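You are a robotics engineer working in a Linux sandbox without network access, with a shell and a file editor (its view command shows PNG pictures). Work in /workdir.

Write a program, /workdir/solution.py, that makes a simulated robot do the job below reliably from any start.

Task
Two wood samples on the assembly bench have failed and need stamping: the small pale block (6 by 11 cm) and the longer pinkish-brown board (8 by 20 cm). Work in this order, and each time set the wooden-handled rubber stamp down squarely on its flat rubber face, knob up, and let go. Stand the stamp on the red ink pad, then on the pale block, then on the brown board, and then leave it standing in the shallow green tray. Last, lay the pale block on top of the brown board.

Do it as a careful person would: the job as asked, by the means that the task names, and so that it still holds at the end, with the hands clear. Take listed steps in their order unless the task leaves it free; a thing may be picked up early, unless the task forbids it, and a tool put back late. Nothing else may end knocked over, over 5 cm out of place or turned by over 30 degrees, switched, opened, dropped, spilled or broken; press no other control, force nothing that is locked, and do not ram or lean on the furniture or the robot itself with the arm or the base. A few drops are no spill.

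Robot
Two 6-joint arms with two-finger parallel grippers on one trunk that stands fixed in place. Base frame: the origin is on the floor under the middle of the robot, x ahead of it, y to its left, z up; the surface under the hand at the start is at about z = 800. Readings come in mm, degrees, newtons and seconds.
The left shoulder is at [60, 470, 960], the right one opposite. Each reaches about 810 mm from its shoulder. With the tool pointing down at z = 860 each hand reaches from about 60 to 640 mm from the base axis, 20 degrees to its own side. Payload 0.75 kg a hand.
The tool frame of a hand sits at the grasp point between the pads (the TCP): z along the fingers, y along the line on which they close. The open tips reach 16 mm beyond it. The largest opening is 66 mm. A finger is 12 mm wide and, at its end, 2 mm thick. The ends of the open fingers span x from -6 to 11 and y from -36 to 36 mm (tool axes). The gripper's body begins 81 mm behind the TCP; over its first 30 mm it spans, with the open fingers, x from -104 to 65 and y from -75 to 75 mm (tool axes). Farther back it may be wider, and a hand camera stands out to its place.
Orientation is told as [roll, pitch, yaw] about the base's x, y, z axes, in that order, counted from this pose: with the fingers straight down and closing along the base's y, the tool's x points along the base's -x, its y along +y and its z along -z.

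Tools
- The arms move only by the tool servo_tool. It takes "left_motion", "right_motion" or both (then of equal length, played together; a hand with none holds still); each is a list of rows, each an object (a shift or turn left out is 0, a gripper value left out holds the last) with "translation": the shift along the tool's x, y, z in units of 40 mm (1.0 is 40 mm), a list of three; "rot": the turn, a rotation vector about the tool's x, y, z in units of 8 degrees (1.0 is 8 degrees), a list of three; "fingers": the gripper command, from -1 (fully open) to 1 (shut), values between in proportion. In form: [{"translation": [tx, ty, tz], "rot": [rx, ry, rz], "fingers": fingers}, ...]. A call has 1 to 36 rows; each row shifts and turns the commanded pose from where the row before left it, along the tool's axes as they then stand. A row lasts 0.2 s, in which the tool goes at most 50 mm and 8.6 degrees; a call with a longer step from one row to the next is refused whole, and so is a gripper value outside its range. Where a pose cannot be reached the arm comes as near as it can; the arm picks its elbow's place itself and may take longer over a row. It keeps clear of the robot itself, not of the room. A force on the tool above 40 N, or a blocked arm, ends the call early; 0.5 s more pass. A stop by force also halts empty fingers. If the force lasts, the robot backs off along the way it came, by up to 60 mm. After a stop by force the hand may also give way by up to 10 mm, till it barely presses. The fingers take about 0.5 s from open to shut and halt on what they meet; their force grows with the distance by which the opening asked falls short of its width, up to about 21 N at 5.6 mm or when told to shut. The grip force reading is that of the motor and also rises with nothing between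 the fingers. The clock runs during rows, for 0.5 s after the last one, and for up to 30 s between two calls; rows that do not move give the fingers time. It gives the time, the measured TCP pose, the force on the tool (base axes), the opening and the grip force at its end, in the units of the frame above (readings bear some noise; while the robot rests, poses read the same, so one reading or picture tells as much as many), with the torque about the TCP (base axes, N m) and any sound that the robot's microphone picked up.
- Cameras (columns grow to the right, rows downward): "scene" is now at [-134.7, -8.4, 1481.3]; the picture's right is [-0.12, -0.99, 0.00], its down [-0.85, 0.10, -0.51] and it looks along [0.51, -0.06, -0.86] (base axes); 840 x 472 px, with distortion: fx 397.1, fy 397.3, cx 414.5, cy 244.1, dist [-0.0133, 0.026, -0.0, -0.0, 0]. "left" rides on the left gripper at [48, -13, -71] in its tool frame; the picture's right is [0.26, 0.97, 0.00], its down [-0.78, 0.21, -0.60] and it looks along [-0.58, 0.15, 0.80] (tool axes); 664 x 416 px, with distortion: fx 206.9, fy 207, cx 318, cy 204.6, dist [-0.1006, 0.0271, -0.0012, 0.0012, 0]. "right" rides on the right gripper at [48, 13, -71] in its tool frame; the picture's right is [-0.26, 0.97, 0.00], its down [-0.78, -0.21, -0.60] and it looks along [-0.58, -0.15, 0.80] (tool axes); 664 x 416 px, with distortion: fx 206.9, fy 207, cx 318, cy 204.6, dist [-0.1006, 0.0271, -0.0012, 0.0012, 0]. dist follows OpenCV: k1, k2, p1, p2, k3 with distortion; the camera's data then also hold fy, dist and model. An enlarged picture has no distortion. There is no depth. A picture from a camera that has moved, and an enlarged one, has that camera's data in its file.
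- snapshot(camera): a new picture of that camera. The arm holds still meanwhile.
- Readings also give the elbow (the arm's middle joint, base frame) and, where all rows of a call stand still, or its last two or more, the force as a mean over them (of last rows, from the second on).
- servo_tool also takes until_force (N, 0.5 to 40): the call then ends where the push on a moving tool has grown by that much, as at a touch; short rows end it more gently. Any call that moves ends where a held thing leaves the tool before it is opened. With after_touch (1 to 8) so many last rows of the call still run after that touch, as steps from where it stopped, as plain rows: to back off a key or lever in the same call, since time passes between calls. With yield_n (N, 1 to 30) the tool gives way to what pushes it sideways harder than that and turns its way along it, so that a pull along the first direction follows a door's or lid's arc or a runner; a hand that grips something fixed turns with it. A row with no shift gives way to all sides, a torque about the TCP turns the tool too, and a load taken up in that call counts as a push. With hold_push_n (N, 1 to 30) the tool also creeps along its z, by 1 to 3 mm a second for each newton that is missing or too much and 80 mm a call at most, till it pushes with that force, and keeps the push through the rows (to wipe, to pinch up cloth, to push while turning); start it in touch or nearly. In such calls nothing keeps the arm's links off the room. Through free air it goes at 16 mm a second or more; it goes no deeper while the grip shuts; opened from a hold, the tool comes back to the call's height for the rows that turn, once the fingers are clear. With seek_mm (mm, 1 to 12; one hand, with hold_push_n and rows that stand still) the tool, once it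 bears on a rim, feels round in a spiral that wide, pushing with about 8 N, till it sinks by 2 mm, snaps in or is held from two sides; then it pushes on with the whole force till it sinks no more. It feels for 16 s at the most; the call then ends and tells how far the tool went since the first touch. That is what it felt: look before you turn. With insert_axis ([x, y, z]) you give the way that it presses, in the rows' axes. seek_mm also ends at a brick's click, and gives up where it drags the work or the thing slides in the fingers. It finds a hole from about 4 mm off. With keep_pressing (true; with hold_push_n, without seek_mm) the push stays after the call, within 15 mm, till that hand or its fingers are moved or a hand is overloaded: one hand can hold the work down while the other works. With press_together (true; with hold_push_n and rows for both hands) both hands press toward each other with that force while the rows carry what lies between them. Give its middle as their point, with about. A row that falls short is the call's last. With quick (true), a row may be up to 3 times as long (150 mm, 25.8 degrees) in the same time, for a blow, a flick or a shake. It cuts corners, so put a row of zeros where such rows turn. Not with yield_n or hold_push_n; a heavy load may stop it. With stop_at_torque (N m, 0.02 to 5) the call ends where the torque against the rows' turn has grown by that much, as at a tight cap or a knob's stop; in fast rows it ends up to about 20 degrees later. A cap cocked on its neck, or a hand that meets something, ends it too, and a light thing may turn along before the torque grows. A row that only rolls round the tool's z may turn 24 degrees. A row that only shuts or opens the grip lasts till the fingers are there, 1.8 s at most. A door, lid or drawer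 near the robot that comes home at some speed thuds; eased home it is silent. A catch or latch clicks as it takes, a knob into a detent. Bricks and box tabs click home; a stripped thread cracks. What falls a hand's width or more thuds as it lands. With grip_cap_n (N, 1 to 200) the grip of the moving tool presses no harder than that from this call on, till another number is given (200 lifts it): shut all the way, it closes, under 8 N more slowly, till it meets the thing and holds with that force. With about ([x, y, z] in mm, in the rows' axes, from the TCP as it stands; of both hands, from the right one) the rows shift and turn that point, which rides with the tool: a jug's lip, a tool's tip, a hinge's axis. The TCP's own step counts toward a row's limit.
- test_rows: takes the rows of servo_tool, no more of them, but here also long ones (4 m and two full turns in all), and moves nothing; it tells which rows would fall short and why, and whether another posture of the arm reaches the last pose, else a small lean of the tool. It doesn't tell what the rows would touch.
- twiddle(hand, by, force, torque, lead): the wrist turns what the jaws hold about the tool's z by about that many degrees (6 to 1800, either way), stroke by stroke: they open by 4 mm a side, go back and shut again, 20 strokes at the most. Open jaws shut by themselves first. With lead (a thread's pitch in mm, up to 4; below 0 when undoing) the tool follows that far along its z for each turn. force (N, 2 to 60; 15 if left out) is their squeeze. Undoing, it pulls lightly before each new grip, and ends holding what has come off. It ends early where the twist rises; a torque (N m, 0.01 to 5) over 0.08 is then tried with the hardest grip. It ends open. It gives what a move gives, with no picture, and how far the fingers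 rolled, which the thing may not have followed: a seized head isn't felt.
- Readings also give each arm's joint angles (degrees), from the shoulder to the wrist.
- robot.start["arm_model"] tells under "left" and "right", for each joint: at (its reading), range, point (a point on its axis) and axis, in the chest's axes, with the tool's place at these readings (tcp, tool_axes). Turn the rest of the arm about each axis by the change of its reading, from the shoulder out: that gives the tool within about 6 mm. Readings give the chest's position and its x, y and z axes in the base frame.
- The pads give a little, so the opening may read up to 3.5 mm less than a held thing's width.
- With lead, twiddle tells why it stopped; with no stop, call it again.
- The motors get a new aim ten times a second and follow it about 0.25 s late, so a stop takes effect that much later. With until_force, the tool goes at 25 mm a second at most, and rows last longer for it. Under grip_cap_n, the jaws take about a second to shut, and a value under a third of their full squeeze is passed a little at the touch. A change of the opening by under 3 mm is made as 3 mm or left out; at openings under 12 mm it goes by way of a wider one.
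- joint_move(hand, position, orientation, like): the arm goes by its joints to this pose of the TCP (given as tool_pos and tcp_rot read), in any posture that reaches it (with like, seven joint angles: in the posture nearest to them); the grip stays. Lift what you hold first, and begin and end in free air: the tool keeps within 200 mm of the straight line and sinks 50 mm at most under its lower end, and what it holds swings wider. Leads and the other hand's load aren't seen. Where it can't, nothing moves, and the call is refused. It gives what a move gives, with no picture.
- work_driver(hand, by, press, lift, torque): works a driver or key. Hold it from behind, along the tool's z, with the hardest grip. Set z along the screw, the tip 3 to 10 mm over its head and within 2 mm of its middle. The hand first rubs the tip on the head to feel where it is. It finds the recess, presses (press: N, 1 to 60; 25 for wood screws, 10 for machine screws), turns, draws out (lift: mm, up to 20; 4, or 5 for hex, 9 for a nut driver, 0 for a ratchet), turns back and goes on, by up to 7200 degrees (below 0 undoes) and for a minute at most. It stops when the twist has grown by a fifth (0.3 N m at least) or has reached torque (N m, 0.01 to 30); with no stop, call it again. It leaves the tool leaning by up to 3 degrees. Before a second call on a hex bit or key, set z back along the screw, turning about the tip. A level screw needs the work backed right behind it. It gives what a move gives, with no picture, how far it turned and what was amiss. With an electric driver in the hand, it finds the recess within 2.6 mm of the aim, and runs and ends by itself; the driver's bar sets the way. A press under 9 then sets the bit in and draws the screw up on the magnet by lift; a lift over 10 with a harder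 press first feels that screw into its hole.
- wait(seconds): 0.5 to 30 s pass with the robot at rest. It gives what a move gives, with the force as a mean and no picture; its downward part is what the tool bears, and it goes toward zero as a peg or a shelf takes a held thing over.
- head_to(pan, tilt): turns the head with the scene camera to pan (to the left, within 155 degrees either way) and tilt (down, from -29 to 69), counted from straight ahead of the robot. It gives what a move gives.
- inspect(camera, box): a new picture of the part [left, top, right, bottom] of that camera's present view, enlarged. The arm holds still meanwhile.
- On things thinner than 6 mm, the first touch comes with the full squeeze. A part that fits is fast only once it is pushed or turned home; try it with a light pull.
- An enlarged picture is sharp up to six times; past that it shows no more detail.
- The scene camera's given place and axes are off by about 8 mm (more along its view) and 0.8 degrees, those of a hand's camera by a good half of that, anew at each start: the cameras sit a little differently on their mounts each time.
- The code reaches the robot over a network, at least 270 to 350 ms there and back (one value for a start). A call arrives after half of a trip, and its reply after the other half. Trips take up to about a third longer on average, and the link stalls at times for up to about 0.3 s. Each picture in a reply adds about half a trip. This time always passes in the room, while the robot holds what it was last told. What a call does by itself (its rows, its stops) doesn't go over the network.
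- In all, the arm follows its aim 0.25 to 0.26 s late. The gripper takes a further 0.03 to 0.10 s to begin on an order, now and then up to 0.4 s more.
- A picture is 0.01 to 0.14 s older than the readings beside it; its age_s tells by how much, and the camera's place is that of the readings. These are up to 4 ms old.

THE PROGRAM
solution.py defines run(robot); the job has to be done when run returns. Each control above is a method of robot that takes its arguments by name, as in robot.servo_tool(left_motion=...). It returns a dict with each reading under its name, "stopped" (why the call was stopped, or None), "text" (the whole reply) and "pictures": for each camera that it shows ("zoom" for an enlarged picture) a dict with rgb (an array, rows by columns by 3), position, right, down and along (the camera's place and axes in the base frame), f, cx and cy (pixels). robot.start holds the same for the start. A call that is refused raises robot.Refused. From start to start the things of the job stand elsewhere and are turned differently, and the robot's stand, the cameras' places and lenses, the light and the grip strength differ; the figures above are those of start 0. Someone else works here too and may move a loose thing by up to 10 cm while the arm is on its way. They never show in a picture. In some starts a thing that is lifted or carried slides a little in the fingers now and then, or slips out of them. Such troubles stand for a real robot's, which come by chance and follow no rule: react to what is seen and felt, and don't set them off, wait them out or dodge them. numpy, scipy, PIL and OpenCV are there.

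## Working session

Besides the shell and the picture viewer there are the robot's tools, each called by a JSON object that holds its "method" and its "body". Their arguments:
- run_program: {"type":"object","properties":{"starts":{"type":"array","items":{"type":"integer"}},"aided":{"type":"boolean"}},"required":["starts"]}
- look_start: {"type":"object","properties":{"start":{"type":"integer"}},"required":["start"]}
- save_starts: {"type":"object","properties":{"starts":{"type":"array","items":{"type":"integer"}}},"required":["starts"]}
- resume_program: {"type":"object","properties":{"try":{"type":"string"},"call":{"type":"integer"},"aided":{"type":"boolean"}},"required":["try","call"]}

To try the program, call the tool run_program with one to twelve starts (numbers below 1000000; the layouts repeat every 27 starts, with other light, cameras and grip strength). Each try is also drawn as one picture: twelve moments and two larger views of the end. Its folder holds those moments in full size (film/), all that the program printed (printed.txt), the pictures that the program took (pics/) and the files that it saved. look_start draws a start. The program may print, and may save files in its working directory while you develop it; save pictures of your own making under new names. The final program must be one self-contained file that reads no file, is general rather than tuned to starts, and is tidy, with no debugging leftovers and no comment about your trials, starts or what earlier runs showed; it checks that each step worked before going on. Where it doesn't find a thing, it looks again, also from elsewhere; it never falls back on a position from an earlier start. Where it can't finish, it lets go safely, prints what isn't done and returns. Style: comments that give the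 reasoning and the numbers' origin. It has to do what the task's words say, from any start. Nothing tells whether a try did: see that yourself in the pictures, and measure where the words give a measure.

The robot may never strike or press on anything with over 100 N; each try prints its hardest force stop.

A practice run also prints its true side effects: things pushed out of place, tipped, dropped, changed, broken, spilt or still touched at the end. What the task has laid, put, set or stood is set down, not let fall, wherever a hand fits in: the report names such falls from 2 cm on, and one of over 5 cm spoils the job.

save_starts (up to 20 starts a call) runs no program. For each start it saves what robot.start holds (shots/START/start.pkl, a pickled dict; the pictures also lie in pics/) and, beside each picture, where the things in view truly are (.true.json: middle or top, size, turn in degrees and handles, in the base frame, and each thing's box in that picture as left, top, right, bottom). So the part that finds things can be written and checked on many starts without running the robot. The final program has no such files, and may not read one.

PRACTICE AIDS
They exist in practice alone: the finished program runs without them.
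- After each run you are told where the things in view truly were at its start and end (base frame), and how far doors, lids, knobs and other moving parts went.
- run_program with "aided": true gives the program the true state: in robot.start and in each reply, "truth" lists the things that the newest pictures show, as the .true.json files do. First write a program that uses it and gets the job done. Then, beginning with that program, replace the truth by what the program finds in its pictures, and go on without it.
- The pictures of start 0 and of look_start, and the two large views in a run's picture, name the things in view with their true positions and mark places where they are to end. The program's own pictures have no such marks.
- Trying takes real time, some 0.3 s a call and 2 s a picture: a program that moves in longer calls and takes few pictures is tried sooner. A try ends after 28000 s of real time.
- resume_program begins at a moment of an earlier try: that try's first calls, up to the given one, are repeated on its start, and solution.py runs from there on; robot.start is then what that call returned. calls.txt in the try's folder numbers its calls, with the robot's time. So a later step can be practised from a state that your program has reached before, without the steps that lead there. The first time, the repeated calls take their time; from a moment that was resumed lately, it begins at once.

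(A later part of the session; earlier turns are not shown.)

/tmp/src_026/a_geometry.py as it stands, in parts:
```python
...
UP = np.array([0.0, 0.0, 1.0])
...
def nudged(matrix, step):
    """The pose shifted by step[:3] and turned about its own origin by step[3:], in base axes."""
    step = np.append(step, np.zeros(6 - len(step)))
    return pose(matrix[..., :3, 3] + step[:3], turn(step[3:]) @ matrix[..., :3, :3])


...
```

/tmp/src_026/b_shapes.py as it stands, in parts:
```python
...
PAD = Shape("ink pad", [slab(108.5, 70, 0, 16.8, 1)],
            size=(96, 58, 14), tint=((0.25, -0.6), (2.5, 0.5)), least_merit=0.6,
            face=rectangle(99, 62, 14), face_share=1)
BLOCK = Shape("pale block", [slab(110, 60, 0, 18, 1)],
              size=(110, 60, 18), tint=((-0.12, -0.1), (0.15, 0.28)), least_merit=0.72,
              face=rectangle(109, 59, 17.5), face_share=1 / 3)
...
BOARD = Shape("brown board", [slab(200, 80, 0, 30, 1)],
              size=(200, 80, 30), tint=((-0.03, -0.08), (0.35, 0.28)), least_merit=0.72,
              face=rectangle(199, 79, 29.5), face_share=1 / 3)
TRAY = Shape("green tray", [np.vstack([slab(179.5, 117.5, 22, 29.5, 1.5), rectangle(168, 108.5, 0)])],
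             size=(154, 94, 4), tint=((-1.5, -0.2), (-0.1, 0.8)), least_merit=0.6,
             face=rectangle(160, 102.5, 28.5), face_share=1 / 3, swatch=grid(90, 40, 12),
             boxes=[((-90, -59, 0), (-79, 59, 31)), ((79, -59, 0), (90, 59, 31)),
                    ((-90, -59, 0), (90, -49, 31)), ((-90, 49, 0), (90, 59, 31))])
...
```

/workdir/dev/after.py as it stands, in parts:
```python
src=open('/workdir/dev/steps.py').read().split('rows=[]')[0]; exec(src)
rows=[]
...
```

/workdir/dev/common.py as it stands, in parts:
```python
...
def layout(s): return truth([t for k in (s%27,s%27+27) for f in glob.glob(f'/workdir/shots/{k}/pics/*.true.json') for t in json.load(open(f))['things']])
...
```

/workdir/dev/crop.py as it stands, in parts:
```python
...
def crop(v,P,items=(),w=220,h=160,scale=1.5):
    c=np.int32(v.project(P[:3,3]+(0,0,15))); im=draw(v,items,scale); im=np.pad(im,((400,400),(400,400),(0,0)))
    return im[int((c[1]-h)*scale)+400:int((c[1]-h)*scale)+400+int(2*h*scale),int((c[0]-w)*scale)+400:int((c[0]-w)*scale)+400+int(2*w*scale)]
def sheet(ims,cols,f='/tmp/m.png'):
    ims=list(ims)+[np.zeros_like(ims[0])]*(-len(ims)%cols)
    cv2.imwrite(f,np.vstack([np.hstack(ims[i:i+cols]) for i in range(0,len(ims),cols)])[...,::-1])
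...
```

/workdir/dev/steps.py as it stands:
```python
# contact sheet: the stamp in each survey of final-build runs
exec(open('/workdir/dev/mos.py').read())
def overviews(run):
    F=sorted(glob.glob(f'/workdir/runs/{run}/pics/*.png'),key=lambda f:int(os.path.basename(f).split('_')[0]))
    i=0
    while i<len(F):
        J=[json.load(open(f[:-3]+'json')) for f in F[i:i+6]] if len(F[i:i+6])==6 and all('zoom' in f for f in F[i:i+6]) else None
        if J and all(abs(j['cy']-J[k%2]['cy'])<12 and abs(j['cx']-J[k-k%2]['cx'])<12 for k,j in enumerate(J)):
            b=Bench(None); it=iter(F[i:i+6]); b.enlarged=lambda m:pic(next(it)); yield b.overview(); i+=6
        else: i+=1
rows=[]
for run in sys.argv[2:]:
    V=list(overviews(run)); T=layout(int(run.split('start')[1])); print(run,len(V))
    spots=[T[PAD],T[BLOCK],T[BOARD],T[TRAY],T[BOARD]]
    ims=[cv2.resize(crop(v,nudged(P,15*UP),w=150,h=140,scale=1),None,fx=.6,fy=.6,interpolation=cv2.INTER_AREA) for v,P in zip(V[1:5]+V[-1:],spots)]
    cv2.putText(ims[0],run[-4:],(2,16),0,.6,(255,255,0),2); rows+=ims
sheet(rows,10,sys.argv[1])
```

```bash
cd /workdir; cat > /tmp/allsurv.py <<'EOF'
src=open('/workdir/dev/steps.py').read().split("rows=[]")[0]
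exec(src)
rows=[]
for run in sys.argv[2:]:
    V=list(overviews(run)); T=layout(int(run.split('start')[1])); print(run,len(V))
    for k in range(8):
        for name in (PAD,BLOCK,BOARD,TRAY):
            pass
    for name in (PAD,BLOCK,BOARD,TRAY):
        ims=[cv2.resize(crop(V[min(k,len(V)-1)],nudged(T[name],15*UP),w=150,h=140,scale=1),None,fx=.6,fy=.6,interpolation=cv2.INTER_AREA) for k in range(8)]
        cv2.putText(ims[0],run[-4:],(2,16),0,.6,(255,255,0),2); rows+=ims
sheet(rows,8,sys.argv[1])
EOF
python3 /tmp/allsurv.py /tmp/m.png 028_start5013 028_start5022
```

```text
028_start5013 8
028_start5022 7
```

View /tmp/m.png

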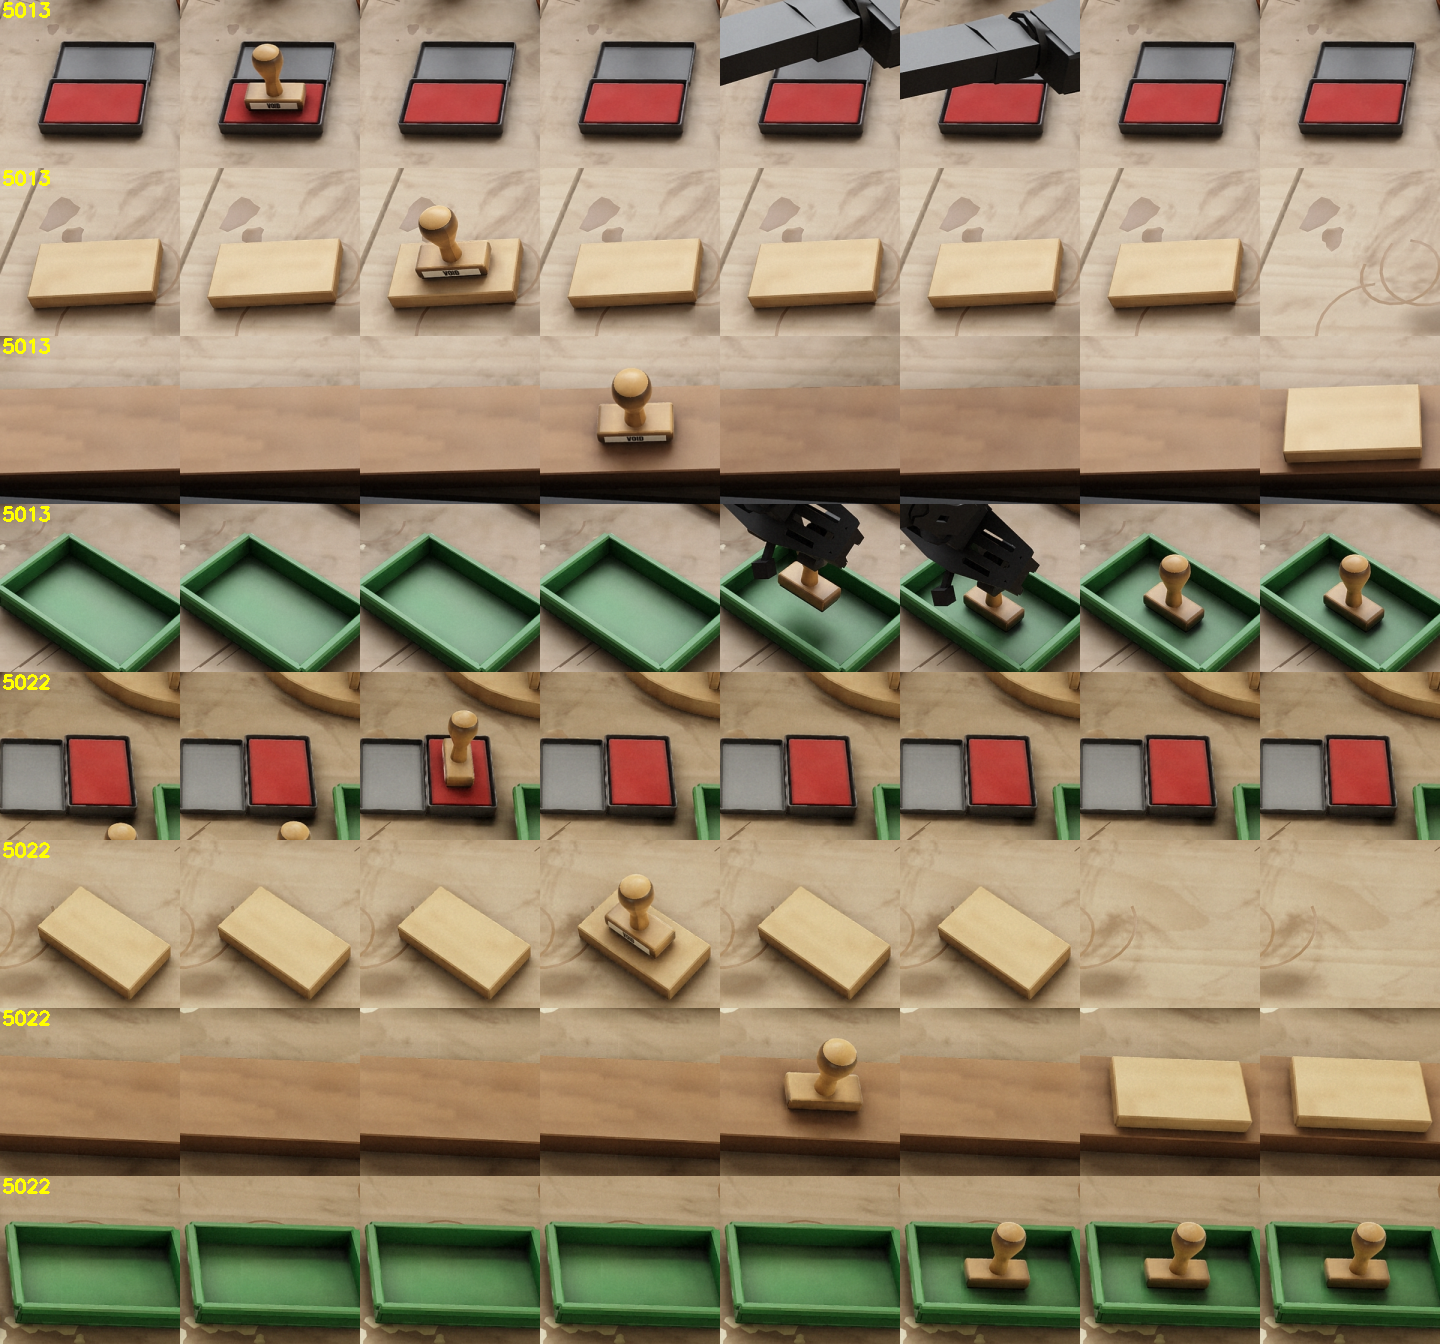

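{"method": "run_program", "body": {"starts": [5025,5026,5027]}}

```text
start 5025: the program ran to its end; ended at 288 s after 187 calls; force stops 0; side effects: none; picture: runs/029_start5025/film.png
truly, at the start (base frame, mm): rubber stamp middle [425.0, 178.0, 839.0], turned -166.0 degrees; ink pad top [654.0, 200.0, 814.0], turned 83.0 degrees; ash test piece middle [284.0, 222.0, 809.0], turned 80.0 degrees; walnut sample board middle [379.0, 47.0, 815.0], turned -177.0 degrees; kit tray top [499.0, -126.0, 804.0], turned -7.0 degrees; kit tray middle [499.0, -126.0, 815.0], turned -7.0 degrees; ink pad middle [618.0, 205.0, 808.0], turned 83.0 degrees; carpenter pencil middle [475.0, 527.0, 803.0], turned -92.0 degrees; palm sander run button middle [738.0, 40.0, 900.0], slid to -0.0 (shut 0.0, open 5.0); cordless driver trigger middle [797.0, 210.0, 948.0], slid to -0.0 (shut 0.0, open 5.0); sander battery middle [780.0, 40.0, 934.0], turned -90.0 degrees; driver battery middle [820.0, 210.0, 1039.0], turned -90.0 degrees
truly, at the end (base frame, mm): rubber stamp middle [500.0, -124.0, 843.0], turned 173.0 degrees; ink pad top [654.0, 200.0, 814.0], turned 83.0 degrees; ash test piece middle [379.0, 46.0, 839.0], turned -177.0 degrees; walnut sample board middle [379.0, 47.0, 815.0], turned -177.0 degrees; kit tray top [499.0, -126.0, 804.0], turned -7.0 degrees; carpenter pencil middle [475.0, 527.0, 803.0], turned -92.0 degrees; stool leg middle [500.0, -520.0, 814.0], turned -90.0 degrees; stool leg middle [550.0, -520.0, 814.0], turned -90.0 degrees
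truly, parts that move: palm sander run button slides from 0 (shut) to 5 (open) mm: -0 at the start, -0 to -0 on the way, -0 at the end; cordless driver trigger slides from 0 (shut) to 5 (open) mm: -0 at the start, -0 to -0 on the way, -0 at the end; clamps drawer slides from 0 (shut) to 312 (open) mm: 0 at the start, 0 to 0 on the way, 0 at the end; abrasives drawer slides from 0 (shut) to 312 (open) mm: 0 at the start, 0 to 0 on the way, 0 at the end; moisture meter power button slides from 0 (shut) to 5 (open) mm: -0 at the start, -0 to -0 on the way, -0 at the end; bits drawer slides from 0 (shut) to 312 (open) mm: 0 at the start, 0 to 0 on the way, 0 at the end; cordless driver direction slider slides from 0 (shut) to 12 (open) mm: -0 at the start, -0 to -0 on the way, -0 at the end; palm sander pad turns from 0 (shut) to 360 (open) degrees: 0 at the start, 0 to 0 on the way, 0 at the end

start 5026: the program ran to its end; ended at 374 s after 221 calls; force stops 0; side effects: none; picture: runs/029_start5026/film.png
truly, at the start (base frame, mm): rubber stamp middle [383.0, -21.0, 839.0], turned 154.0 degrees; ink pad top [543.0, -45.0, 814.0], turned -110.0 degrees; ash test piece middle [266.0, 75.0, 809.0], turned -72.0 degrees; walnut sample board middle [258.0, -192.0, 815.0], turned -97.0 degrees; kit tray top [405.0, -258.0, 804.0], turned -85.0 degrees; kit tray middle [405.0, -258.0, 815.0], turned -85.0 degrees; ink pad middle [577.0, -57.0, 808.0], turned -110.0 degrees; stool leg middle [500.0, -470.0, 814.0], turned -90.0 degrees; stool leg middle [550.0, -470.0, 814.0], turned -90.0 degrees; stool leg middle [600.0, -470.0, 814.0], turned -90.0 degrees; palm sander run button middle [738.0, 90.0, 900.0], slid to -0.0 (shut 0.0, open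 5.0); moisture meter power button middle [570.0, 394.0, 836.0], slid to -0.0 (shut 0.0, open 5.0); sander battery middle [780.0, 90.0, 934.0], turned -90.0 degrees; moisture meter middle [570.0, 416.0, 814.0], turned 0.0 degrees
truly, at the end (base frame, mm): rubber stamp middle [408.0, -257.0, 843.0], turned 95.0 degrees; ink pad top [543.0, -45.0, 814.0], turned -110.0 degrees; ash test piece middle [257.0, -190.0, 839.0], turned 83.0 degrees; walnut sample board middle [258.0, -192.0, 815.0], turned -97.0 degrees; kit tray top [405.0, -258.0, 804.0], turned -85.0 degrees; carpenter pencil middle [475.0, 577.0, 803.0], turned -92.0 degrees; stool leg middle [500.0, -470.0, 814.0], turned -90.0 degrees; kit tray middle [405.0, -258.0, 815.0], turned -85.0 degrees; stool leg middle [550.0, -470.0, 814.0], turned -90.0 degrees; moisture meter power button middle [570.0, 394.0, 836.0], slid to -0.0 (shut 0.0, open 5.0); moisture meter middle [570.0, 416.0, 814.0], turned 0.0 degrees
truly, parts that move: palm sander run button slides from 0 (shut) to 5 (open) mm: -0 at the start, -0 to -0 on the way, -0 at the end; moisture meter power button slides from 0 (shut) to 5 (open) mm: -0 at the start, -0 to -0 on the way, -0 at the end; abrasives drawer slides from 0 (shut) to 312 (open) mm: 0 at the start, 0 to 0 on the way, 0 at the end; clamps drawer slides from 0 (shut) to 312 (open) mm: 0 at the start, 0 to 0 on the way, 0 at the end; palm sander pad turns from 0 (shut) to 360 (open) degrees: 0 at the start, 0 to 0 on the way, 0 at the end; cordless driver trigger slides from 0 (shut) to 5 (open) mm: -0 at the start, -0 to -0 on the way, -0 at the end; cordless driver direction slider slides from 0 (shut) to 12 (open) mm: -0 at the start, -0 to -0 on the way, -0 at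 the end
pale block to brown board: the pale block isn't where it was

start 5027: the program ran to its end; ended at 308 s after 199 calls; force stops 0; side effects: none; picture: runs/029_start5027/film.png
truly, at the start (base frame, mm): rubber stamp middle [417.0, 53.0, 839.0], turned 28.0 degrees; ink pad top [585.0, 63.0, 814.0], turned -54.0 degrees; ash test piece middle [289.0, 181.0, 809.0], turned -15.0 degrees; walnut sample board middle [298.0, -48.0, 815.0], turned -72.0 degrees; kit tray top [488.0, -185.0, 804.0], turned 19.0 degrees; kit tray middle [488.0, -185.0, 815.0], turned 19.0 degrees; ink pad middle [614.0, 85.0, 808.0], turned -54.0 degrees
truly, at the end (base frame, mm): rubber stamp middle [490.0, -184.0, 843.0], turned -161.0 degrees; ink pad top [585.0, 63.0, 814.0], turned -53.0 degrees; ash test piece middle [298.0, -48.0, 839.0], turned 108.0 degrees; walnut sample board middle [298.0, -48.0, 815.0], turned -72.0 degrees; kit tray top [488.0, -185.0, 804.0], turned 19.0 degrees; carpenter pencil middle [475.0, 527.0, 803.0], turned -92.0 degrees; stool leg middle [500.0, -520.0, 814.0], turned -90.0 degrees; moisture meter power button middle [570.0, 547.0, 836.0], slid to -0.0 (shut 0.0, open 5.0); stool leg middle [550.0, -520.0, 814.0], turned -90.0 degrees; moisture meter middle [570.0, 569.0, 814.0], turned 0.0 degrees; bits drawer middle [390.0, 575.0, 668.0], slid to 0.0 (shut 0.0, open 312.0); clamps drawer middle [390.0, -485.0, 668.0], slid to 0.0 (shut 0.0, open 312.0)
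truly, parts that move: moisture meter power button slides from 0 (shut) to 5 (open) mm: -0 at the start, -0 to -0 on the way, -0 at the end; clamps drawer slides from 0 (shut) to 312 (open) mm: 0 at the start, 0 to 0 on the way, 0 at the end; abrasives drawer slides from 0 (shut) to 312 (open) mm: 0 at the start, 0 to 0 on the way, 0 at the end; palm sander run button slides from 0 (shut) to 5 (open) mm: -0 at the start, -0 to -0 on the way, -0 at the end; cordless driver trigger slides from 0 (shut) to 5 (open) mm: -0 at the start, -0 to -0 on the way, -0 at the end; palm sander pad turns from 0 (shut) to 360 (open) degrees: 0 at the start, 0 to 0 on the way, 0 at the end; cordless driver direction slider slides from 0 (shut) to 12 (open) mm: -0 at the start, -0 to -0 on the way, -0 at the end; bits drawer slides from 0 (shut) to 312 (open) mm: 0 at the start, 0 to 0 on the way, 0 at the end
```

```bash
cd /workdir; python3 dev/steps.py /tmp/m.png $(cd runs; ls -d 029_*); cmp solution.py /tmp/final_027.py && echo same; python3 dev/lint.py; for f in runs/027_*/printed.txt runs/028_*/printed.txt runs/029_*/printed.txt; do [ -s $f ] && { echo $f; cat $f; }; done; grep -nE "open\(|pickle|truth|DEV|imwrite|np\.load|np\.save" solution.py
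```

```text
029_start5025 6
029_start5026 7
029_start5027 6
same
unused def run
undefined set()
[] 1571
runs/027_start5005/printed.txt
pale block to brown board: the left arm stopped: stopped in row 1 (left hand): the held thing left the tool; the commanded pose is now the measured one
pale block to brown board: the pale block isn't where it was
runs/027_start5006/printed.txt
pale block to brown board: the pale block isn't where it was
runs/027_start5007/printed.txt
pale block to brown board: the pale block isn't where it was
runs/027_start5008/printed.txt
pale block to brown board: the pale block isn't where it was
runs/027_start5009/printed.txt
pale block to brown board: a finger came down on the pale block
runs/027_start5012/printed.txt
pale block to brown board: the pale block isn't where it was
pale block to brown board: the left arm stopped: stopped in row 5 (left hand): the held thing left the tool; the commanded pose is now the measured one
runs/028_start5014/printed.txt
pale block to brown board: there is no way to carry the pale block to its place
runs/028_start5017/printed.txt
pale block to brown board: the pale block isn't where it was
runs/028_start5022/printed.txt
stamp to ink pad: there is no way to carry the stamp to its place
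runs/028_start5023/printed.txt
pale block to brown board: the pale block isn't where it was
pale block to brown board: the left arm stopped: stopped in row 5 (left hand): the held thing left the tool; the commanded pose is now the measured one
runs/029_start5026/printed.txt
pale block to brown board: the pale block isn't where it was
```

View /tmp/m.png

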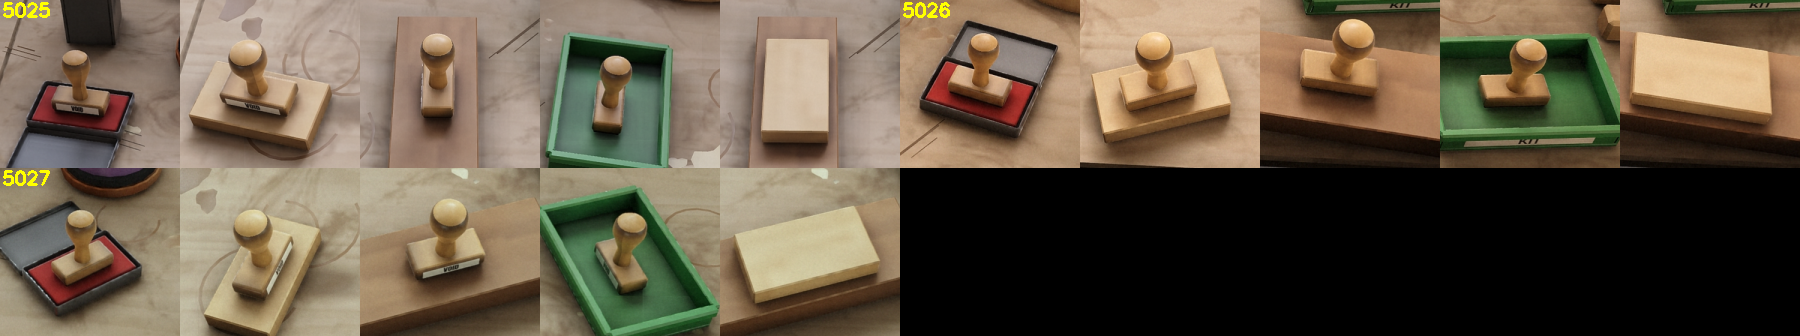

